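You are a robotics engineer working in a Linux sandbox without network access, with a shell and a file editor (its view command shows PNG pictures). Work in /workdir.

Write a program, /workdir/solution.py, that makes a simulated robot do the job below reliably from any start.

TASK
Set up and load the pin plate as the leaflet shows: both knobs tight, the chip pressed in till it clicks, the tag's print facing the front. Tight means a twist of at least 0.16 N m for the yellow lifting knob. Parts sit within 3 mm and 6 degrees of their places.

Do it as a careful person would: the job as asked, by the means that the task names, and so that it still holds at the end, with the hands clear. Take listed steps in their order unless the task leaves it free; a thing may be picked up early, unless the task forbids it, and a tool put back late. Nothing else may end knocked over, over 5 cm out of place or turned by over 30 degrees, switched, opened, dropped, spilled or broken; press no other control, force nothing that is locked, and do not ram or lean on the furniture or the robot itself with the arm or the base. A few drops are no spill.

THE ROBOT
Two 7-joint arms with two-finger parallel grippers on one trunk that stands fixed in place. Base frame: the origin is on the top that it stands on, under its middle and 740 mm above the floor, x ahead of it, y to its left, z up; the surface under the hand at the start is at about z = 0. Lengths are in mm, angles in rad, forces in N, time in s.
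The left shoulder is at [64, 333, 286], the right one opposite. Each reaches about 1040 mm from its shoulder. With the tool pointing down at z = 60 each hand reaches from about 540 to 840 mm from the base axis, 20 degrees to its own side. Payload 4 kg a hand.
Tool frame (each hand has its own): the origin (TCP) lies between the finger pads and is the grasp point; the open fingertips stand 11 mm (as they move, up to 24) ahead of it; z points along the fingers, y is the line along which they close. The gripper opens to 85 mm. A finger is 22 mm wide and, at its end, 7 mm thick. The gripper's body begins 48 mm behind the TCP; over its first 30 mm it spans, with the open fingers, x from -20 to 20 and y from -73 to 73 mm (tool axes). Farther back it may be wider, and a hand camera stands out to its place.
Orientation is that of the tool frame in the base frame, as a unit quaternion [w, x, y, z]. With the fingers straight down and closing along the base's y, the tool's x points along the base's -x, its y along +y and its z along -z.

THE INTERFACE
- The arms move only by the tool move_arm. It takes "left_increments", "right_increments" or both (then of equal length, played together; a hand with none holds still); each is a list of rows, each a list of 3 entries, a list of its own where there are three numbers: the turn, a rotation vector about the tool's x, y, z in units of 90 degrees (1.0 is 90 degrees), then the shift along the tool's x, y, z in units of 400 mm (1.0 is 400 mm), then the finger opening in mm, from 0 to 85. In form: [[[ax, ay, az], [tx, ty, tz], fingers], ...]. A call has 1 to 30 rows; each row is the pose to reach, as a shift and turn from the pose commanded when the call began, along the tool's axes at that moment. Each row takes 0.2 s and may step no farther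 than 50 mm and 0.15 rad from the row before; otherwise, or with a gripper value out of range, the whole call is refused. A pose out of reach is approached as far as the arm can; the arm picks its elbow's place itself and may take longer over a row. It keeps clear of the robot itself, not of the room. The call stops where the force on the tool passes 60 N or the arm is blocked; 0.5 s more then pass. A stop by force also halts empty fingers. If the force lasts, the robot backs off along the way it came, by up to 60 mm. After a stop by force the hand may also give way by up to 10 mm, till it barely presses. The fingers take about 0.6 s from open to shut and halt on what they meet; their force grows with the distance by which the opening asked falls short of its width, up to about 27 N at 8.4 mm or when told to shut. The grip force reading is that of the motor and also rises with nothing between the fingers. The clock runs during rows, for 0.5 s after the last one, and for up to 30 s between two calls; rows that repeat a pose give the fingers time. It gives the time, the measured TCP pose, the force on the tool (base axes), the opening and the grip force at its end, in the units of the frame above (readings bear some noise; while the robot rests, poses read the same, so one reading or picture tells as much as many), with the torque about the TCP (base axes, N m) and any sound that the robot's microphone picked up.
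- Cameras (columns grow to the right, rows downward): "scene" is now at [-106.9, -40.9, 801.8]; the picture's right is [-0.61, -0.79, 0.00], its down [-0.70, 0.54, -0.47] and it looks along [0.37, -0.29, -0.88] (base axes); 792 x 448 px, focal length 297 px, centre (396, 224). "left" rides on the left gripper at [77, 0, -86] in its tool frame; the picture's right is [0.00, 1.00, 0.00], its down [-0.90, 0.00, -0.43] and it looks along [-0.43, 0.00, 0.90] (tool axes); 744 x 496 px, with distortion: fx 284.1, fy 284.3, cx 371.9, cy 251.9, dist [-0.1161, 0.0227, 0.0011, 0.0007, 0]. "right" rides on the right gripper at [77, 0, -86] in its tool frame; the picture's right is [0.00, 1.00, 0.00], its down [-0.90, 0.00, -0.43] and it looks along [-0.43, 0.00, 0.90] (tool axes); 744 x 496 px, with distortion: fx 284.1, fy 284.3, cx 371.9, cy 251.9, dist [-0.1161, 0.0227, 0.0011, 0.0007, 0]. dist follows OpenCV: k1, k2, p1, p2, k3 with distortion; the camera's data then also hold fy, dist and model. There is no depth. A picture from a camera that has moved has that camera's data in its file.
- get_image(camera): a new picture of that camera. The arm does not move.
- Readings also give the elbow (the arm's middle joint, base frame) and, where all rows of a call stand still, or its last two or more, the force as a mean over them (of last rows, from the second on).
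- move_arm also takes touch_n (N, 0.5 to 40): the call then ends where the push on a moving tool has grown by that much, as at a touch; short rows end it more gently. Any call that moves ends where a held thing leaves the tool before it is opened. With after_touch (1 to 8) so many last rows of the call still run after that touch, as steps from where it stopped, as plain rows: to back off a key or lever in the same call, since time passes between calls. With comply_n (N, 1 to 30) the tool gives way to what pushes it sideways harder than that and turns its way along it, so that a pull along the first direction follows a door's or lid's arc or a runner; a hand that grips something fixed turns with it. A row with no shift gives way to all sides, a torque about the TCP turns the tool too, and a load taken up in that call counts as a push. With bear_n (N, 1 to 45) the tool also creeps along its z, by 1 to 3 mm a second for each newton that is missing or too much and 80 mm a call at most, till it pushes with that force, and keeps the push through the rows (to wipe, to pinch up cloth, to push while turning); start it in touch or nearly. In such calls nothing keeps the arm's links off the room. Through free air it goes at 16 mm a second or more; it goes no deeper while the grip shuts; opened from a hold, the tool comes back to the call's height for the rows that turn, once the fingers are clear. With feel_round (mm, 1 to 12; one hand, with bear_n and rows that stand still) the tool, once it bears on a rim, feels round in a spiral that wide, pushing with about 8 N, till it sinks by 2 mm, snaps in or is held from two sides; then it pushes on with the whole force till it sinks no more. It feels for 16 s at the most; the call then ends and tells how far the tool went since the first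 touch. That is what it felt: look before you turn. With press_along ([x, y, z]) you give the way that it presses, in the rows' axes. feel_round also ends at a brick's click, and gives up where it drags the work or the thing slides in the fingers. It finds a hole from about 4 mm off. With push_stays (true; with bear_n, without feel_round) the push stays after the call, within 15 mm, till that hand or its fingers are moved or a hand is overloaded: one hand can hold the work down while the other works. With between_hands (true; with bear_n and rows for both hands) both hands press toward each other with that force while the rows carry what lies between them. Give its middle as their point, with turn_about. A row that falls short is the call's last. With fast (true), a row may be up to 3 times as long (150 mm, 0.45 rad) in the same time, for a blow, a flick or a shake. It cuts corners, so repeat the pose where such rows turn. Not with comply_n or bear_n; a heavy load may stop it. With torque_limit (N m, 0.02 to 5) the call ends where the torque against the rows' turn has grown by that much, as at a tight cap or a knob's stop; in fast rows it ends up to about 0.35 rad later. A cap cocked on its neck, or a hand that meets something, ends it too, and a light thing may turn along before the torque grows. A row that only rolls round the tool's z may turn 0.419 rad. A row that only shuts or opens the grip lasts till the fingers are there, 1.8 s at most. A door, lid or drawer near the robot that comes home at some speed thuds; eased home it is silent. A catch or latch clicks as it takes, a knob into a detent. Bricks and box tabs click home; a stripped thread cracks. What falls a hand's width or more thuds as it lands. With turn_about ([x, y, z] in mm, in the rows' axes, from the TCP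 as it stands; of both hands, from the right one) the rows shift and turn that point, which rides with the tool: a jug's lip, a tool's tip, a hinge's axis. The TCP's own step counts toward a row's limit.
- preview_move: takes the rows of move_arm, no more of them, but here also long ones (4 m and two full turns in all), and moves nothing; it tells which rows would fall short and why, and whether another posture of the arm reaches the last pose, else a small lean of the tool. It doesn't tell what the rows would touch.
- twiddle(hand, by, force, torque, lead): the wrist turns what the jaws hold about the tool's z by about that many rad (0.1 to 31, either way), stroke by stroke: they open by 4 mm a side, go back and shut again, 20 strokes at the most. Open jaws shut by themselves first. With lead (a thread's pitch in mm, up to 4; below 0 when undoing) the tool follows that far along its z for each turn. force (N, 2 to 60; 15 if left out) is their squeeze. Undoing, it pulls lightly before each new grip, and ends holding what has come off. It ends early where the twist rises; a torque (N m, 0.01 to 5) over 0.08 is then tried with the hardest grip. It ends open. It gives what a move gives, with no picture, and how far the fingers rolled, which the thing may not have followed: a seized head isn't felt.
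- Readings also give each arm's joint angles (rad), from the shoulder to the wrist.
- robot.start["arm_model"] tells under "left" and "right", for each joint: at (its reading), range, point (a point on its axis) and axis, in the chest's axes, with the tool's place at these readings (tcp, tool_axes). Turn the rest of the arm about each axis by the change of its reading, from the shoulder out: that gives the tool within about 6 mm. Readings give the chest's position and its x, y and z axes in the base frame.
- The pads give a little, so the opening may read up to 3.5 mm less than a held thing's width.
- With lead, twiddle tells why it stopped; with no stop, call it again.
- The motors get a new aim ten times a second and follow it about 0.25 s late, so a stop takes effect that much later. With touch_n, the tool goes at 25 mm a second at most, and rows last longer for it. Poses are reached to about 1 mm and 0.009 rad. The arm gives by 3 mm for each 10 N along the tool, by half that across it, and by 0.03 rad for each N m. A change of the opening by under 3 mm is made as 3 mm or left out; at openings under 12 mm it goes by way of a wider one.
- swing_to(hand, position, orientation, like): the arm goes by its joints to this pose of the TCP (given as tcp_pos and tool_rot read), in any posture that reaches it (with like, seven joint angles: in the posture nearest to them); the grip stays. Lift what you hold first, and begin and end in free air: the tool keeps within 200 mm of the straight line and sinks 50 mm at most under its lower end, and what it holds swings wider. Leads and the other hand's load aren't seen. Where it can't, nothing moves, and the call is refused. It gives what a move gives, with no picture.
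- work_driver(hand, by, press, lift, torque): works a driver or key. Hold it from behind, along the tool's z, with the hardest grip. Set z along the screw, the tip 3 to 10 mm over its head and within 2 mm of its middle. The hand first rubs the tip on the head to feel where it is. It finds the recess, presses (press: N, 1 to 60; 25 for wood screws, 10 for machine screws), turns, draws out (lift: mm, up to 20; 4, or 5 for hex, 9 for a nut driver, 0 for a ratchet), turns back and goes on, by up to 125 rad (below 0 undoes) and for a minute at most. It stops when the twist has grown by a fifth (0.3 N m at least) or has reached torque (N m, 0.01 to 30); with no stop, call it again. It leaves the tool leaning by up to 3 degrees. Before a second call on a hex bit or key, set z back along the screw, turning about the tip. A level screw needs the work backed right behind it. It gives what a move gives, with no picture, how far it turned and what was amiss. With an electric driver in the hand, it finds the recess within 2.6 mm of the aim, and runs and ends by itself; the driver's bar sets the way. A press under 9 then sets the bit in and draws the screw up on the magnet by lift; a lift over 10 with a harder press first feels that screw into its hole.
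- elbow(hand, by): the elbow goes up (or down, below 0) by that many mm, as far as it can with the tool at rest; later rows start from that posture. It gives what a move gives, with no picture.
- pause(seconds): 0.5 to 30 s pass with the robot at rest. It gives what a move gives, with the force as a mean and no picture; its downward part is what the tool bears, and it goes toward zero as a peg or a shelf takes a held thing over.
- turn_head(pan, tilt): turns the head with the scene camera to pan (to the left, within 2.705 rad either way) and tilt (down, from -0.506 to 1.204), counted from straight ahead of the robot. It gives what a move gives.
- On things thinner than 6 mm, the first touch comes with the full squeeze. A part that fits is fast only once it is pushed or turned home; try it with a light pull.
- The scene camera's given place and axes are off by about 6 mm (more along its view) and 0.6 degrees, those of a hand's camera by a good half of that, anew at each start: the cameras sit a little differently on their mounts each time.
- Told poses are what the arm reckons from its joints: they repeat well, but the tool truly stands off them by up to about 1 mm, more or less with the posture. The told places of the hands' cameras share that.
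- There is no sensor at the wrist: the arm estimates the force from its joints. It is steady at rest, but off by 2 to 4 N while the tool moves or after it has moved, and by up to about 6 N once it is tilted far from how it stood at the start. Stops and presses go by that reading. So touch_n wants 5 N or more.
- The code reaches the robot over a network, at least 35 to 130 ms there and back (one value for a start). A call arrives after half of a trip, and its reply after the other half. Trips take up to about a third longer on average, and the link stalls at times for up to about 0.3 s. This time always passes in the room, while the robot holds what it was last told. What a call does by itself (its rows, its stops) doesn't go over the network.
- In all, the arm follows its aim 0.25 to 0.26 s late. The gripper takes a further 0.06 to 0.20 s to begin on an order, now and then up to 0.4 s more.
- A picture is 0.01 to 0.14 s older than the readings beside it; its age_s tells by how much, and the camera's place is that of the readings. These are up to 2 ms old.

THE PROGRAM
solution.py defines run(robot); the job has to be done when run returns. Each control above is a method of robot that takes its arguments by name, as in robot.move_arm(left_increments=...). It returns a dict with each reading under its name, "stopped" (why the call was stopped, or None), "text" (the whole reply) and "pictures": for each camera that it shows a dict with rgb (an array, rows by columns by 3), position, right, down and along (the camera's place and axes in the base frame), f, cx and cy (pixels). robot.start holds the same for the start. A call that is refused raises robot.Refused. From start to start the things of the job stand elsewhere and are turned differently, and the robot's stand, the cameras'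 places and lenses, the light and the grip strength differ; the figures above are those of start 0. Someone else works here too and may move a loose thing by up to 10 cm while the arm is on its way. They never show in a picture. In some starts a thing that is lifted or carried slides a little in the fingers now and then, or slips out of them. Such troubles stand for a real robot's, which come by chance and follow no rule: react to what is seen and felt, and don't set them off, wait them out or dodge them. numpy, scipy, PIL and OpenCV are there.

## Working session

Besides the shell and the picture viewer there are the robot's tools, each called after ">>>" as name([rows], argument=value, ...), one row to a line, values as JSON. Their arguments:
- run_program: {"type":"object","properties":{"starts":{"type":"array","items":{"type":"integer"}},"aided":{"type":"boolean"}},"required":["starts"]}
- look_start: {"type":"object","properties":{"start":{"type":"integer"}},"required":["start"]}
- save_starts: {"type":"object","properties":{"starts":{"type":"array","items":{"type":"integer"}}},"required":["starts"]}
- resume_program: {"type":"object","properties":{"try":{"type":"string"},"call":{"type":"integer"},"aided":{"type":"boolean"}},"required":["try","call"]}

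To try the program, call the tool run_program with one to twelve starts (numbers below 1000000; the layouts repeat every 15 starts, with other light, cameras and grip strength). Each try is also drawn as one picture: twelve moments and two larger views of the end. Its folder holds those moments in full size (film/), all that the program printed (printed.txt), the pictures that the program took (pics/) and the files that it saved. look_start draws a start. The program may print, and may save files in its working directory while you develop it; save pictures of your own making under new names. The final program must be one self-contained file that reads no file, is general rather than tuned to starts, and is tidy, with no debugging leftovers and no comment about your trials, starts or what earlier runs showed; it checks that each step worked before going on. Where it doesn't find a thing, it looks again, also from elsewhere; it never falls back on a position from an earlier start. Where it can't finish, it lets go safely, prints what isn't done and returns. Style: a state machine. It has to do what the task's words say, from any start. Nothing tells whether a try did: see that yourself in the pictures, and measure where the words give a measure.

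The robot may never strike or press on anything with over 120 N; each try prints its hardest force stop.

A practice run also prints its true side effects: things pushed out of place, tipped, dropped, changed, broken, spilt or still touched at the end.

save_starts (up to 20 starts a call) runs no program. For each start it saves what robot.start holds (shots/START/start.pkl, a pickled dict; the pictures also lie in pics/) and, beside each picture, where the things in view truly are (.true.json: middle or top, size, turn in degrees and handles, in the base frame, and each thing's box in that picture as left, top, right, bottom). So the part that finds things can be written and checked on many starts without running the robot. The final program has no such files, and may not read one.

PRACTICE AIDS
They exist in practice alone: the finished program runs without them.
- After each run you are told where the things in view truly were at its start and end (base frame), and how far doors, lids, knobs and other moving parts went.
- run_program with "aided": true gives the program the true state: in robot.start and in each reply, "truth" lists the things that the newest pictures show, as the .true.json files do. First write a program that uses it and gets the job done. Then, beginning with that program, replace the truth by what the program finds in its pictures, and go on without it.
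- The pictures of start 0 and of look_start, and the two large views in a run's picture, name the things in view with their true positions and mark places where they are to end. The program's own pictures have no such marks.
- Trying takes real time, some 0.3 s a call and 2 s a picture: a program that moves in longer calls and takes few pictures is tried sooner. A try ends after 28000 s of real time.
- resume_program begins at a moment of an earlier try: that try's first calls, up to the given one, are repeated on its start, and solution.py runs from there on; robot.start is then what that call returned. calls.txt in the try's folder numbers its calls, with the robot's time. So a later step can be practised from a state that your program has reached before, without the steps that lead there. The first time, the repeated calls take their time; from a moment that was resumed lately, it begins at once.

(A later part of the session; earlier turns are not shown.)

>>> run_program(starts=[45,46,48,49,51,53,55,58], aided=true)

```text
start 45: the program ran to its end; ended at 856 s after 374 calls; force stops 0; side effects: none; picture: runs/029_start45/film.png
truly, at the start (base frame, mm): nest pin middle [286.0, -668.0, 25.0], turned 90.0 degrees; nest pin middle [286.0, -632.0, 25.0], turned 90.0 degrees; nest pin middle [250.0, -668.0, 25.0], turned 90.0 degrees; nest pin middle [286.0, -148.0, 25.0], turned 90.0 degrees; nest pin middle [286.0, -112.0, 25.0], turned 90.0 degrees; nest pin middle [250.0, -148.0, 25.0], turned 90.0 degrees; nest pin middle [250.0, -632.0, 25.0], turned 90.0 degrees; nest pin middle [214.0, -668.0, 25.0], turned 90.0 degrees; nest pin middle [214.0, -632.0, 25.0], turned 90.0 degrees; nest pin middle [250.0, -112.0, 25.0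], turned 90.0 degrees; nest pin middle [214.0, -148.0, 25.0], turned 90.0 degrees; nest pin middle [214.0, -112.0, 25.0], turned 90.0 degrees; brass billet middle [343.0, -739.0, 30.0], turned 109.0 degrees; aluminium billet middle [286.0, 40.0, 30.0], turned -28.0 degrees; aluminium billet middle [-38.0, -703.0, 30.0], turned 36.0 degrees; brass billet middle [344.0, -316.0, 30.0], turned 36.0 degrees
truly, at the end (base frame, mm): nest pin middle [286.0, -668.0, 25.0], turned 90.0 degrees; nest pin middle [286.0, -632.0, 25.0], turned 90.0 degrees; nest pin middle [250.0, -668.0, 25.0], turned 90.0 degrees; nest pin middle [286.0, -148.0, 25.0], turned 90.0 degrees; nest pin middle [286.0, -112.0, 25.0], turned 90.0 degrees; nest pin middle [250.0, -148.0, 25.0], turned 90.0 degrees; nest pin middle [250.0, -632.0, 25.0], turned 90.0 degrees; nest pin middle [214.0, -668.0, 25.0], turned 90.0 degrees; nest pin middle [214.0, -632.0, 25.0], turned 90.0 degrees; nest pin middle [250.0, -112.0, 25.0], turned 90.0 degrees; nest pin middle [214.0, -148.0, 25.0], turned 90.0 degrees; nest pin middle [214.0, -112.0, 25.0], turned 90.0 degrees; brass billet middle [343.0, -739.0, 30.0], turned 109.0 degrees; aluminium billet middle [286.0, 40.0, 30.0], turned -28.0 degrees; aluminium billet middle [-38.0, -703.0, 30.0], turned 36.0 degrees; brass billet middle [344.0, -316.0, 30.0], turned 36.0 degrees
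[('tag', True, 0, 0), ('chip', True, 0, 0), ('knob', True, 1, 0)]

start 46: the program ran to its end; ended at 645 s after 277 calls; force stops 0; side effects: none; picture: runs/029_start46/film.png
truly, at the start (base frame, mm): nest pin middle [286.0, -718.0, 25.0], turned 90.0 degrees; nest pin middle [286.0, -682.0, 25.0], turned 90.0 degrees; nest pin middle [250.0, -718.0, 25.0], turned 90.0 degrees; nest pin middle [286.0, -198.0, 25.0], turned 90.0 degrees; nest pin middle [286.0, -162.0, 25.0], turned 90.0 degrees; nest pin middle [250.0, -198.0, 25.0], turned 90.0 degrees; nest pin middle [250.0, -682.0, 25.0], turned 90.0 degrees; nest pin middle [214.0, -718.0, 25.0], turned 90.0 degrees; nest pin middle [214.0, -682.0, 25.0], turned 90.0 degrees; brass billet middle [196.0, -832.0, 30.0], turned 118.0 degrees; aluminium billet middle [357.0, -253.0, 30.0], turned -47.0 degrees; aluminium billet middle [1.0, -846.0, 30.0], turned -70.0 degrees; brass billet middle [44.0, -413.0, 30.0], turned 44.0 degrees; green order tag middle [170.0, -700.0, 27.0], turned 90.0 degrees; yellow lifting knob middle [89.0, -729.0, 15.0], turned 75.0 degrees; yellow lifting knob middle [39.0, -234.0, 15.0], turned 69.0 degrees
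truly, at the end (base frame, mm): nest pin middle [286.0, -718.0, 25.0], turned 90.0 degrees; nest pin middle [286.0, -682.0, 25.0], turned 90.0 degrees; nest pin middle [250.0, -718.0, 25.0], turned 90.0 degrees; nest pin middle [286.0, -198.0, 25.0], turned 90.0 degrees; nest pin middle [286.0, -162.0, 25.0], turned 90.0 degrees; nest pin middle [250.0, -198.0, 25.0], turned 90.0 degrees; nest pin middle [250.0, -682.0, 25.0], turned 90.0 degrees; nest pin middle [214.0, -718.0, 25.0], turned 90.0 degrees; nest pin middle [214.0, -682.0, 25.0], turned 90.0 degrees; nest pin middle [250.0, -162.0, 25.0], turned 90.0 degrees; nest pin middle [214.0, -198.0, 25.0], turned 90.0 degrees; nest pin middle [214.0, -162.0, 25.0], turned 90.0 degrees; brass billet middle [196.0, -832.0, 30.0], turned 118.0 degrees; aluminium billet middle [357.0, -253.0, 30.0], turned -47.0 degrees; aluminium billet middle [1.0, -846.0, 30.0], turned -70.0 degrees; brass billet middle [44.0, -413.0, 30.0], turned 44.0 degrees
[('knob', True, 0, 0), ('chip', True, 0, 0), ('tag', True, 0, 0)]

start 48: the program ran to its end; ended at 1625 s after 600 calls; force stops 0; side effects: none; picture: runs/029_start48/film.png
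truly, at the start (base frame, mm): nest pin middle [286.0, -668.0, 25.0], turned 90.0 degrees; nest pin middle [286.0, -632.0, 25.0], turned 90.0 degrees; nest pin middle [250.0, -668.0, 25.0], turned 90.0 degrees; nest pin middle [286.0, -148.0, 25.0], turned 90.0 degrees; nest pin middle [286.0, -112.0, 25.0], turned 90.0 degrees; nest pin middle [250.0, -148.0, 25.0], turned 90.0 degrees; nest pin middle [250.0, -632.0, 25.0], turned 90.0 degrees; nest pin middle [214.0, -668.0, 25.0], turned 90.0 degrees; nest pin middle [214.0, -632.0, 25.0], turned 90.0 degrees; nest pin middle [250.0, -112.0, 25.0], turned 90.0 degrees; nest pin middle [214.0, -148.0, 25.0], turned 90.0 degrees; nest pin middle [214.0, -112.0, 25.0], turned 90.0 degrees; brass billet middle [4.0, -665.0, 30.0], turned -39.0 degrees; aluminium billet middle [251.0, 5.0, 30.0], turned 170.0 degrees; aluminium billet middle [142.0, -773.0, 30.0], turned 99.0 degrees; brass billet middle [76.0, -226.0, 30.0], turned -35.0 degrees
truly, at the end (base frame, mm): nest pin middle [286.0, -668.0, 25.0], turned 90.0 degrees; nest pin middle [286.0, -632.0, 25.0], turned 90.0 degrees; nest pin middle [250.0, -668.0, 25.0], turned 90.0 degrees; nest pin middle [286.0, -148.0, 25.0], turned 90.0 degrees; nest pin middle [286.0, -112.0, 25.0], turned 90.0 degrees; nest pin middle [250.0, -148.0, 25.0], turned 90.0 degrees; nest pin middle [250.0, -632.0, 25.0], turned 90.0 degrees; nest pin middle [214.0, -668.0, 25.0], turned 90.0 degrees; nest pin middle [214.0, -632.0, 25.0], turned 90.0 degrees; nest pin middle [250.0, -112.0, 25.0], turned 90.0 degrees; nest pin middle [214.0, -148.0, 25.0], turned 90.0 degrees; nest pin middle [214.0, -112.0, 25.0], turned 90.0 degrees; brass billet middle [4.0, -665.0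, 30.0], turned -39.0 degrees; aluminium billet middle [251.0, 5.0, 30.0], turned 170.0 degrees; aluminium billet middle [142.0, -773.0, 30.0], turned 99.0 degrees; brass billet middle [76.0, -226.0, 30.0], turned -35.0 degrees
[('tag', True, 0, 0), ('chip', True, 0, 0), ('tag', False, 0, 8)]

start 49: the program ran to its end; ended at 714 s after 306 calls; force stops 0; side effects: none; picture: runs/029_start49/film.png
truly, at the start (base frame, mm): nest pin middle [286.0, -668.0, 25.0], turned 90.0 degrees; nest pin middle [286.0, -632.0, 25.0], turned 90.0 degrees; nest pin middle [250.0, -668.0, 25.0], turned 90.0 degrees; nest pin middle [286.0, -148.0, 25.0], turned 90.0 degrees; nest pin middle [286.0, -112.0, 25.0], turned 90.0 degrees; nest pin middle [250.0, -148.0, 25.0], turned 90.0 degrees; nest pin middle [250.0, -632.0, 25.0], turned 90.0 degrees; nest pin middle [214.0, -668.0, 25.0], turned 90.0 degrees; nest pin middle [214.0, -632.0, 25.0], turned 90.0 degrees; nest pin middle [250.0, -112.0, 25.0], turned 90.0 degrees; nest pin middle [214.0, -148.0, 25.0], turned 90.0 degrees; nest pin middle [214.0, -112.0, 25.0], turned 90.0 degrees; brass billet middle [279.0, -774.0, 30.0], turned 66.0 degrees; aluminium billet middle [357.0, -246.0, 30.0], turned -49.0 degrees; aluminium billet middle [363.0, -687.0, 30.0], turned -43.0 degrees; brass billet middle [332.0, -57.0, 30.0], turned -56.0 degrees
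truly, at the end (base frame, mm): nest pin middle [286.0, -668.0, 25.0], turned 90.0 degrees; nest pin middle [286.0, -632.0, 25.0], turned 90.0 degrees; nest pin middle [250.0, -668.0, 25.0], turned 90.0 degrees; nest pin middle [286.0, -148.0, 25.0], turned 90.0 degrees; nest pin middle [286.0, -112.0, 25.0], turned 90.0 degrees; nest pin middle [250.0, -148.0, 25.0], turned 90.0 degrees; nest pin middle [250.0, -632.0, 25.0], turned 90.0 degrees; nest pin middle [214.0, -668.0, 25.0], turned 90.0 degrees; nest pin middle [214.0, -632.0, 25.0], turned 90.0 degrees; nest pin middle [250.0, -112.0, 25.0], turned 90.0 degrees; nest pin middle [214.0, -148.0, 25.0], turned 90.0 degrees; nest pin middle [214.0, -112.0, 25.0], turned 90.0 degrees; brass billet middle [279.0, -774.0, 30.0], turned 66.0 degrees; aluminium billet middle [357.0, -246.0, 30.0], turned -49.0 degrees; aluminium billet middle [363.0, -687.0, 30.0], turned -43.0 degrees; brass billet middle [332.0, -57.0, 30.0], turned -56.0 degrees
[('tag', True, 1, 0), ('knob', True, 0, 0), ('chip', True, 0, 0)]

start 51: the program ran to its end; ended at 595 s after 252 calls; force stops 0; side effects: none; picture: runs/029_start51/film.png
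truly, at the start (base frame, mm): nest pin middle [286.0, -668.0, 25.0], turned 90.0 degrees; nest pin middle [286.0, -632.0, 25.0], turned 90.0 degrees; nest pin middle [250.0, -668.0, 25.0], turned 90.0 degrees; nest pin middle [286.0, -148.0, 25.0], turned 90.0 degrees; nest pin middle [286.0, -112.0, 25.0], turned 90.0 degrees; nest pin middle [250.0, -148.0, 25.0], turned 90.0 degrees; nest pin middle [250.0, -632.0, 25.0], turned 90.0 degrees; nest pin middle [214.0, -668.0, 25.0], turned 90.0 degrees; nest pin middle [214.0, -632.0, 25.0], turned 90.0 degrees; nest pin middle [250.0, -112.0, 25.0], turned 90.0 degrees; nest pin middle [214.0, -148.0, 25.0], turned 90.0 degrees; nest pin middle [214.0, -112.0, 25.0], turned 90.0 degrees; brass billet middle [334.0, -534.0, 30.0], turned 38.0 degrees; aluminium billet middle [48.0, -204.0, 30.0], turned 142.0 degrees; aluminium billet middle [108.0, -724.0, 30.0], turned -1.0 degrees; brass billet middle [318.0, -292.0, 30.0], turned -83.0 degrees
truly, at the end (base frame, mm): nest pin middle [286.0, -668.0, 25.0], turned 90.0 degrees; nest pin middle [286.0, -632.0, 25.0], turned 90.0 degrees; nest pin middle [250.0, -668.0, 25.0], turned 90.0 degrees; nest pin middle [286.0, -148.0, 25.0], turned 90.0 degrees; nest pin middle [286.0, -112.0, 25.0], turned 90.0 degrees; nest pin middle [250.0, -148.0, 25.0], turned 90.0 degrees; nest pin middle [250.0, -632.0, 25.0], turned 90.0 degrees; nest pin middle [214.0, -668.0, 25.0], turned 90.0 degrees; nest pin middle [214.0, -632.0, 25.0], turned 90.0 degrees; nest pin middle [250.0, -112.0, 25.0], turned 90.0 degrees; nest pin middle [214.0, -148.0, 25.0], turned 90.0 degrees; nest pin middle [214.0, -112.0, 25.0], turned 90.0 degrees; brass billet middle [334.0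, -534.0, 30.0], turned 38.0 degrees; aluminium billet middle [48.0, -204.0, 30.0], turned 142.0 degrees; aluminium billet middle [108.0, -724.0, 30.0], turned -1.0 degrees; brass billet middle [318.0, -292.0, 30.0], turned -83.0 degrees
[('knob', True, 0, 0), ('tag', True, 0, 0), ('tag', True, 0, 0)]

start 53: the program ran to its end; ended at 509 s after 230 calls; force stops 0; side effects: none; picture: runs/029_start53/film.png
truly, at the start (base frame, mm): nest pin middle [286.0, -768.0, 25.0], turned 90.0 degrees; nest pin middle [286.0, -732.0, 25.0], turned 90.0 degrees; nest pin middle [250.0, -768.0, 25.0], turned 90.0 degrees; nest pin middle [286.0, -248.0, 25.0], turned 90.0 degrees; nest pin middle [286.0, -212.0, 25.0], turned 90.0 degrees; nest pin middle [250.0, -248.0, 25.0], turned 90.0 degrees; nest pin middle [250.0, -732.0, 25.0], turned 90.0 degrees; nest pin middle [214.0, -768.0, 25.0], turned 90.0 degrees; nest pin middle [214.0, -732.0, 25.0], turned 90.0 degrees; nest pin middle [250.0, -212.0, 25.0], turned 90.0 degrees; nest pin middle [214.0, -248.0, 25.0], turned 90.0 degrees; nest pin middle [214.0, -212.0, 25.0], turned 90.0 degrees; brass billet middle [175.0, -835.0, 30.0], turned -33.0 degrees; aluminium billet middle [152.0, -130.0, 30.0], turned -4.0 degrees; aluminium billet middle [113.0, -692.0, 30.0], turned 136.0 degrees; brass billet middle [53.0, -424.0, 30.0], turned -47.0 degrees
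truly, at the end (base frame, mm): nest pin middle [286.0, -768.0, 25.0], turned 90.0 degrees; nest pin middle [286.0, -732.0, 25.0], turned 90.0 degrees; nest pin middle [250.0, -768.0, 25.0], turned 90.0 degrees; nest pin middle [286.0, -248.0, 25.0], turned 90.0 degrees; nest pin middle [286.0, -212.0, 25.0], turned 90.0 degrees; nest pin middle [250.0, -248.0, 25.0], turned 90.0 degrees; nest pin middle [250.0, -732.0, 25.0], turned 90.0 degrees; nest pin middle [214.0, -768.0, 25.0], turned 90.0 degrees; nest pin middle [214.0, -732.0, 25.0], turned 90.0 degrees; nest pin middle [250.0, -212.0, 25.0], turned 90.0 degrees; nest pin middle [214.0, -248.0, 25.0], turned 90.0 degrees; nest pin middle [214.0, -212.0, 25.0], turned 90.0 degrees; brass billet middle [175.0, -835.0, 30.0], turned -33.0 degrees; aluminium billet middle [152.0, -130.0, 30.0], turned -4.0 degrees; aluminium billet middle [54.0, -693.0, 30.0], turned 139.0 degrees; brass billet middle [53.0, -424.0, 30.0], turned -47.0 degrees
[('knob', True, 0, 0), ('knob', True, 0, 0), ('tag', True, 0, 0)]

start 55: the program ran to its end; ended at 519 s after 230 calls; force stops 0; side effects: none; picture: runs/029_start55/film.png
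truly, at the start (base frame, mm): nest pin middle [286.0, -668.0, 25.0], turned 90.0 degrees; nest pin middle [286.0, -632.0, 25.0], turned 90.0 degrees; nest pin middle [250.0, -668.0, 25.0], turned 90.0 degrees; nest pin middle [286.0, -148.0, 25.0], turned 90.0 degrees; nest pin middle [286.0, -112.0, 25.0], turned 90.0 degrees; nest pin middle [250.0, -148.0, 25.0], turned 90.0 degrees; nest pin middle [250.0, -632.0, 25.0], turned 90.0 degrees; nest pin middle [214.0, -668.0, 25.0], turned 90.0 degrees; nest pin middle [214.0, -632.0, 25.0], turned 90.0 degrees; nest pin middle [250.0, -112.0, 25.0], turned 90.0 degrees; brass billet middle [240.0, -770.0, 30.0], turned 57.0 degrees; aluminium billet middle [152.0, 74.0, 30.0], turned 45.0 degrees; aluminium billet middle [65.0, -418.0, 30.0], turned -79.0 degrees; brass billet middle [328.0, -21.0, 30.0], turned -21.0 degrees; green order tag middle [170.0, -650.0, 27.0], turned 90.0 degrees; yellow lifting knob middle [44.0, -617.0, 15.0], turned 82.0 degrees
truly, at the end (base frame, mm): nest pin middle [286.0, -668.0, 25.0], turned 90.0 degrees; nest pin middle [286.0, -632.0, 25.0], turned 90.0 degrees; nest pin middle [250.0, -668.0, 25.0], turned 90.0 degrees; nest pin middle [286.0, -148.0, 25.0], turned 90.0 degrees; nest pin middle [286.0, -112.0, 25.0], turned 90.0 degrees; nest pin middle [250.0, -148.0, 25.0], turned 90.0 degrees; nest pin middle [250.0, -632.0, 25.0], turned 90.0 degrees; nest pin middle [214.0, -668.0, 25.0], turned 90.0 degrees; nest pin middle [214.0, -632.0, 25.0], turned 90.0 degrees; nest pin middle [250.0, -112.0, 25.0], turned 90.0 degrees; nest pin middle [214.0, -148.0, 25.0], turned 90.0 degrees; nest pin middle [214.0, -112.0, 25.0], turned 90.0 degrees; brass billet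 middle [240.0, -770.0, 30.0], turned 57.0 degrees; aluminium billet middle [152.0, 74.0, 30.0], turned 45.0 degrees; aluminium billet middle [65.0, -418.0, 30.0], turned -79.0 degrees; brass billet middle [328.0, -21.0, 30.0], turned -21.0 degrees
[('knob', True, 0, 0), ('chip', True, 0, 0), ('tag', True, 0, 0)]

start 58: the program ran to its end; ended at 877 s after 383 calls; force stops 0; side effects: none; picture: runs/029_start58/film.png
truly, at the start (base frame, mm): nest pin middle [286.0, -668.0, 25.0], turned 90.0 degrees; nest pin middle [286.0, -632.0, 25.0], turned 90.0 degrees; nest pin middle [250.0, -668.0, 25.0], turned 90.0 degrees; nest pin middle [286.0, -148.0, 25.0], turned 90.0 degrees; nest pin middle [286.0, -112.0, 25.0], turned 90.0 degrees; nest pin middle [250.0, -148.0, 25.0], turned 90.0 degrees; nest pin middle [250.0, -632.0, 25.0], turned 90.0 degrees; nest pin middle [214.0, -668.0, 25.0], turned 90.0 degrees; nest pin middle [214.0, -632.0, 25.0], turned 90.0 degrees; nest pin middle [250.0, -112.0, 25.0], turned 90.0 degrees; nest pin middle [214.0, -148.0, 25.0], turned 90.0 degrees; nest pin middle [214.0, -112.0, 25.0], turned 90.0 degrees; brass billet middle [344.0, -493.0, 30.0], turned 9.0 degrees; aluminium billet middle [253.0, -5.0, 30.0], turned -113.0 degrees; aluminium billet middle [257.0, -781.0, 30.0], turned -120.0 degrees; brass billet middle [160.0, 38.0, 30.0], turned 20.0 degrees
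truly, at the end (base frame, mm): nest pin middle [286.0, -668.0, 25.0], turned 90.0 degrees; nest pin middle [286.0, -632.0, 25.0], turned 90.0 degrees; nest pin middle [250.0, -668.0, 25.0], turned 90.0 degrees; nest pin middle [286.0, -148.0, 25.0], turned 90.0 degrees; nest pin middle [286.0, -112.0, 25.0], turned 90.0 degrees; nest pin middle [250.0, -148.0, 25.0], turned 90.0 degrees; nest pin middle [250.0, -632.0, 25.0], turned 90.0 degrees; nest pin middle [214.0, -668.0, 25.0], turned 90.0 degrees; nest pin middle [214.0, -632.0, 25.0], turned 90.0 degrees; nest pin middle [250.0, -112.0, 25.0], turned 90.0 degrees; nest pin middle [214.0, -148.0, 25.0], turned 90.0 degrees; nest pin middle [214.0, -112.0, 25.0], turned 90.0 degrees; brass billet middle [345.0, -494.0, 30.0], turned 10.0 degrees; aluminium billet middle [253.0, -5.0, 30.0], turned -113.0 degrees; aluminium billet middle [257.0, -781.0, 30.0], turned -120.0 degrees; brass billet middle [160.0, 38.0, 30.0], turned 20.0 degrees
[('tag', True, 0, 0), ('knob', True, 1, 0), ('chip', True, 0, 0)]
```

```bash
cd /workdir; for s in 48 58 45 49; do echo == $s; grep -E "^(DROP|PRINT|  TRUE|DRAG|FETCH)" runs/029_start$s/log.txt | grep -v -e "Not done" -e leaflet -e "soft jaw" -e "data chip.*tilt 180.*found" | uniq | cut -c1-180 | tail -n 22; done;  grep -A11 -m2 "^DRAG" runs/029_start48/log.txt | cut -c1-150 | tail -22
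```

```text
== 48
DROP 0 tag at [ 241.68 -581.31   -0.22] local [  42.09 -192.03] yaw 69
FETCH chip [ 178.8 -124.7   25.8]->[ 310.8 -373.2   43.8] RELAY lying left c3.3 open36 pick(l34 h15) place(l-56 h97) foot[-6. -0. 31.]
DROP 1 chip at [ 310.79 -373.16   -0.22] local [111.02  16.18] yaw 97
FETCH tag [ 169.5 -649.2   26.8]->[ 178.4 -200.6   33.3] RELAY lying right c4.1 open62 pick(l45 h-0) place(l-45 h70) foot[-12.  -0.  43.]
DROP 2 tag at [ 178.36 -200.59   -0.22] local [-21.56 188.63] yaw 70
  TRUE green order tag [182.0, -198.0, 7.0] tilt 90 yaw 161.0 found 1.8 [-0.33 -0.94  0.01]
DRAG
  TRUE green order tag [182.0, -198.0, 7.0] tilt 90 yaw 161.0 found 1.9 [-0.33 -0.94  0.01]
DRAG
  TRUE green order tag [181.0, -198.0, 7.0] tilt 90 yaw 161.0 found 1.7 [-0.33 -0.94  0.01]
DRAG
  TRUE green order tag [181.0, -198.0, 7.0] tilt 90 yaw 161.0 found 1.7 [-0.33 -0.94  0.01]
DRAG
  TRUE green order tag [181.0, -198.0, 7.0] tilt 90 yaw 161.0 found 1.7 [-0.33 -0.94  0.01]
DRAG
  TRUE green order tag [181.0, -198.0, 6.0] tilt 90 yaw 160.0 found 1.2 [-0.34 -0.94  0.01]
DRAG
  TRUE green order tag [180.0, -199.0, 6.0] tilt 90 yaw 160.0 found 1.4 [-0.34 -0.94  0.01]
DRAG
  TRUE green order tag [180.0, -199.0, 6.0] tilt 90 yaw 160.0 found 1.0 [-0.34 -0.94  0.01]
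DRAG
  TRUE green order tag [180.0, -199.0, 6.0] tilt 90 yaw 160.0 found 1.1 [-0.34 -0.94  0.01]
== 58
FETCH tag [ 169.7 -650.8   26.7]->[ 304.2 -476.6   33.2] RELAY lying right c4.5 open62 pick(l-34 h180) place(l56 h-90) foot[13. -0. 55.]
DROP 0 tag at [ 304.23 -476.61   -0.31] local [104.45 -85.72] yaw 90
  TRUE green order tag [307.0, -486.0, 15.0] tilt 90 yaw 179.0 found 2.4 [-0.85  0.    0.52]
FETCH tag [ 305.7 -487.6   13.8]U->[ 352.  -326.     1.2] RELAY lying right c2.9 open62 pick(l2 h-2) place(l34 h180) foot[26. -0. 44.]
FETCH tag [ 350.7 -327.1    1.2]L->[ 169.7 -650.8   26.7] RELAY right c2.8 open62 pick(l34 h-179) place(l-56 h180) foot[26. -0. 44.]
FETCH knob [ 105.7 -193.8   14.7]->[ 309.  -397.4   46.3] RELAY lying left c3.1 open41 pick(l34 h180) place(l-56 h74) foot[-8. -0. 29.]
DROP 1 knob at [ 309.02 -397.36   -0.31] local [109.2   -6.46] yaw 74
  TRUE green order tag [170.0, -651.0, 28.0] tilt 90 yaw -180.0 found 1.4 [0. 0. 1.]
  TRUE yellow lifting knob [315.0, -447.0, 15.0] tilt 90 yaw -4.0 found 1.5 [-0.07 -1.    0.  ]
FETCH knob [ 314.7 -448.3   14.3]L->[ 352.  -304.    14.3] RELAY lying right c3.9 open42 pick(l0 h-4) place(l0 h0) foot[  6. -15.  12.]
PRINT fetch the fingers met something at the knob
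  TRUE yellow lifting knob [315.0, -447.0, 15.0] tilt 90 yaw -4.0 found 1.6 [-0.08 -1.    0.  ]
  TRUE green order tag [170.0, -651.0, 28.0] tilt 90 yaw -180.0 found 1.4 [-0. -1.  0.]
FETCH knob [ 314.6 -448.3   14.3]L->[ 350.  -344.    14.3] RELAY lying right c5.4 open36 pick(l0 h175) place(l0 h180) foot[-6. 15. 12.]
FETCH knob [ 349.4 -345.1   14.3]L->[ 350.  -344.    14.7] RELAY right c4.2 open41 pick(l34 h90) place(l-56 h45) foot[16. -0. 26.]
FETCH chip [ 175.3 -150.    25.7]->[ 215.1 -207.2   43.7] RELAY lying left c4.7 open36 pick(l-45 h-165) place(l45 h-74) foot[10. -0. 30.]
DROP 2 chip at [ 215.06 -207.18   -0.31] local [ 15.14 183.66] yaw 106
  TRUE green order tag [170.0, -651.0, 28.0] tilt 90 yaw -180.0 found 1.6 [ 0.02 -1.    0.  ]
  TRUE blue data chip [301.0, -192.0, 12.0] tilt 90 yaw -164.0 found 0.7 [ 0.27 -0.96  0.  ]
FETCH tag [ 169.1 -651.2   26.7]L->[ 354.  -266.     1.2] RELAY lying right c4.4 open60 pick(l-34 h-179) place(l56 h-90) foot[-9. 24. 22.]
FETCH tag [ 353.6 -266.     1.2]L->[ 169.7 -650.8   26.7] RELAY right c3.1 open62 pick(l34 h180) place(l-56 h180) foot[26. -0. 44.]
FETCH chip [ 301.4 -192.5   11.7]L->[ 354.  -266.     9.7] RELAY right c3.5 open36 pick(l45 h106) place(l-45 h45) foot[10. -0. 30.]
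== 45
FETCH tag [ 171.2 -649.8   26.9]->[ 307.8 -398.9   33.4] RELAY lying right c4.5 open62 pick(l56 h-0) place(l-34 h93) foot[-26.  -0.  44.]
DROP 0 tag at [ 307.79 -398.92   -0.06] local [106.53  -9.04] yaw 93
  TRUE green order tag [323.0, -398.0, 2.0] tilt 90 yaw 180.0 found 1.8 [-0. -1.  0.]
FETCH tag [ 324.7 -398.1    1.4]L->[ 350.  -212.     1.4] RELAY lying right c3.0 open60 pick(l-23 h-0) place(l-23 h90) foot[ 10. -24.  20.]
FETCH tag [ 351.2 -213.     1.4]L->[ 171.2 -649.8   26.9] RELAY right c4.0 open62 pick(l45 h-180) place(l-45 h180) foot[20. -0. 50.]
FETCH chip [ 106.9 -133.5    9.9]->[ 246.4 -206.7   43.9] RELAY lying left c3.1 open36 pick(l45 h-150) place(l-45 h170) foot[-10.  -0.  30.]
DROP 1 chip at [ 246.4  -206.72   -0.06] local [ 45.08 183.14] yaw 170
  TRUE green order tag [170.0, -650.0, 27.0] tilt 180 yaw -91.0 found 1.2 [-0. -0. -1.]
FETCH knob [  51.9 -652.9   14.9]->[ 188.5 -199.8   46.5] RELAY lying right c3.2 open41 pick(l34 h180) place(l-56 h-35) foot[-8. -0. 29.]
DROP 2 knob at [ 188.47 -199.76   -0.06] local [-12.86 190.09] yaw 325
  TRUE green order tag [170.0, -650.0, 27.0] tilt 180 yaw -91.0 found 0.8 [-0. -0. -1.]
  TRUE yellow lifting knob [158.0, -200.0, 15.0] tilt 90 yaw 150.0 found 1.3 [-0.51 -0.86  0.  ]
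FETCH tag [ 170.6 -649.5   26.9]U->[ 356.  -432.     1.4] RELAY lying right c5.2 open62 pick(l45 h179) place(l-45 h90) foot[14. -0. 16.]
PRINT fetch the jaws do not hold the tag as they should
  TRUE green order tag [169.0, -650.0, 27.0] tilt 175 yaw -90.0 found 0.5 [ 0. -0. -1.]
  TRUE yellow lifting knob [158.0, -200.0, 15.0] tilt 90 yaw 150.0 found 1.0 [-0.52 -0.85  0.  ]
FETCH tag [ 168.5 -650.    26.9]U->[ 354.  -412.     1.4] RELAY lying right c6.7 open62 pick(l-56 h2) place(l34 h-90) foot[-13.  -0.  18.]
FETCH tag [ 355.2 -412.3    1.4]L->[ 171.2 -649.8   26.9] RELAY right c4.2 open62 pick(l56 h90) place(l-34 h-0) foot[10. -0. 50.]
FETCH knob [ 158.9 -200.2   14.5]L->[ 354.  -412.    14.5] RELAY lying left c2.7 open41 pick(l22 h-121) place(l22 h-90) foot[-18.  -0.   6.]
FETCH knob [ 354.9 -413.1   14.5]L->[ 354.  -412.    14.9] RELAY right c3.4 open41 pick(l34 h91) place(l-56 h15) foot[16. -0. 26.]
== 49
FETCH tag [ 169.4 -648.8   27. ]->[ 304.6 -325.4   33.5] RELAY lying right c4.1 open62 pick(l56 h-0) place(l-34 h86) foot[-26.  -0.  44.]
DROP 0 tag at [ 304.57 -325.41    0.01] local [105.1   63.38] yaw 86
  TRUE green order tag [317.0, -324.0, 12.0] tilt 90 yaw 180.0 found 2.1 [-0.93  0.03  0.37]
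FETCH tag [ 316.3 -322.1   11.4]L->[ 350.  -426.     1.5] RELAY lying right c4.2 open62 pick(l1 h-0) place(l22 h180) foot[15. -0. 30.]
FETCH tag [ 348.9 -424.9    1.5]L->[ 169.4 -648.8   27. ] RELAY right c2.7 open62 pick(l34 h-180) place(l-56 h180) foot[26. -0. 44.]
PRINT lift the right arm fell short: stopped in row 3 (right hand): the held thing left the tool; the commanded pose is now the measured one
  TRUE green order tag [353.0, -425.0, 2.0] tilt 90 yaw 0.0 found 1.7 [ 1. -0.  0.]
FETCH tag [ 352.1 -423.6    1.5]L->[ 169.4 -648.8   27. ] RELAY right c3.7 open62 pick(l56 h180) place(l-34 h180) foot[10. -0. 50.]
FETCH knob [  32.6 -134.7   15. ]->[ 302.  -272.2   46.6] RELAY lying left c2.9 open41 pick(l56 h-165) place(l-34 h156) foot[-16.  -0.  26.]
DROP 1 knob at [ 301.99 -272.22    0.01] local [102.51 116.56] yaw 156
  TRUE green order tag [169.0, -649.0, 28.0] tilt 90 yaw 0.0 found 1.1 [0. 0. 1.]
  TRUE yellow lifting knob [343.0, -306.0, 15.0] tilt 90 yaw 39.0 found 1.3 [ 0.63 -0.78  0.  ]
FETCH knob [ 342.9 -304.8   14.6]L->[ 302. -204.   15.] RELAY right c3.7 open41 pick(l56 h129) place(l-34 h105) foot[ 8. -0. 29.]
FETCH chip [ 171.5 -135.9   26. ]->[ 298.4 -423.9   44. ] RELAY lying right c3.8 open36 pick(l-34 h105) place(l56 h-115) foot[ 6. -0. 31.]
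DROP 2 chip at [ 298.4  -423.87    0.01] local [ 98.95 -35.09] yaw 65
  TRUE green order tag [169.0, -649.0, 28.0] tilt 90 yaw 0.0 found 1.1 [0. 0. 1.]
    187 t470 picture 59 left truth [('nest pin', [214.0, -148.0, 25.0], 0, 90.0), ('green order tag', [182.0, -198.0, 7.0], 90, 161.0)]
  bias [-0.78 -0.13  0.1 ] at [ 181.62 -197.05    5.49]
    188 t471 move_ l 1  pos [ 181.5 -197.3  106. ] F [1.2 0.3 1.8] T [ 0.1   0.24 -0.12] op 0.0 gf 29.4 q   
    189 t476 move_ l 20 {'touch_n': 6} pos [ 181.2 -197.    33.9] F [-1.2  0.8  3.2] T [-0.3  -0.24 -0.08] op 0.0 gf 29.4 q [ 1.34  0.85  0.    1.49  
    190 t476 move_ l 1  pos [ 181.2 -197.1   33.6] F [-1.4  1.3  5.6] T [-0.31 -0.21 -0.11] op 0.0 gf 29.0 q   
    191 t481 move_ l 20  pos [ 103.7 -176.5   31.6] F [ 0.2 -2.2  1.9] T [ 0.28  0.14 -0.2 ] op 0.0 gf 29.1 q   
    192 t482 move_ l 3  pos [ 103.6 -176.5   51.7] F [ 0.  -0.7  0.9] T [-0.02  0.27 -0.28] op 0.0 gf 29.3 q   
    193 t484 move_ l 4  pos [ 180.9 -196.5  105.4] F [-1.4  0.6  0.8] T [-0.28 -0.08 -0.29] op 0.0 gf 28.9 q   
SURVEY
--
DRAG
    237 t616 move_ l 2  pos [ 119.4 -174.1  133.6] F [0.1 0.  0.6] T [-0.09  0.03 -0.33] op 0.0 gf 29.7 q   
    238 t617 swing l   pos [ 181.8 -197.   105.6] F [-2.4 -0.5  1.2] T [-0.11 -0.05 -0.31] op 0.0 gf 30.2 q [ 1.33  0.74 -0.01  1.44  0.01  0.96 -0.56
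    239 t617 picture 76 left truth [('nest pin', [214.0, -148.0, 25.0], 0, 90.0), ('green order tag', [182.0, -198.0, 7.0], 90, 161.0)]
  bias [-0.7  -0.39  0.33] at [ 181.16 -197.11    5.49]
    240 t618 move_ l 1  pos [ 180.8 -197.9  106. ] F [-1.9 -0.3  1.3] T [ 0.03 -0.02 -0.42] op 0.0 gf 29.1 q   
    241 t623 move_ l 20 {'touch_n': 6} pos [ 180.  -197.2   33.7] F [-0.2 -0.5  2.5] T [ 0.09  0.14 -0.22] op 0.0 gf 30.9 q [ 1.34  0.85 -0.01  1.5   
    242 t624 move_ l 1  pos [ 180.  -197.3   33.5] F [-0.6  0.4  5. ] T [ 0.09  0.12 -0.21] op 0.0 gf 30.6 q   
    243 t628 move_ l 20  pos [ 103.  -176.5   31.6] F [ 0.2 -1.4  0.7] T [ 0.09 -0.01 -0.28] op 0.0 gf 29.5 q   
    244 t629 move_ l 3  pos [ 103.2 -177.3   51.8] F [-0.3 -0.2 -1.1] T [-0.01  0.03 -0.3 ] op 0.0 gf 29.5 q   
    245 t631 move_ l 4  pos [ 181.  -196.9  106.2] F [-2.3 -0.2  0.3] T [-0.05 -0.07 -0.22] op 0.0 gf 29.5 q   
SURVEY
```

```bash
cd /workdir; wc -l src/*.py; cat dev/build.sh; ls runs | tail -5
```

```text
   74 src/00_head.py
  213 src/05_job.py
  150 src/10_arm.py
  124 src/20_plan.py
   55 src/25_grasp.py
  169 src/30_hand.py
   95 src/40_view.py
  101 src/42_plate.py
  249 src/44_parts.py
   65 src/46_bench.py
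  354 src/50_cell.py
  402 src/60_job.py
 2051 total
#!/bin/sh
# usage: dev/build.sh [extra files...]  -> solution.py
cd /workdir && cat src/*.py "$@" > solution.py && python3 -m py_compile solution.py && rm -rf __pycache__ && wc -l solution.py
029_start49
029_start51
029_start53
029_start55
029_start58
```

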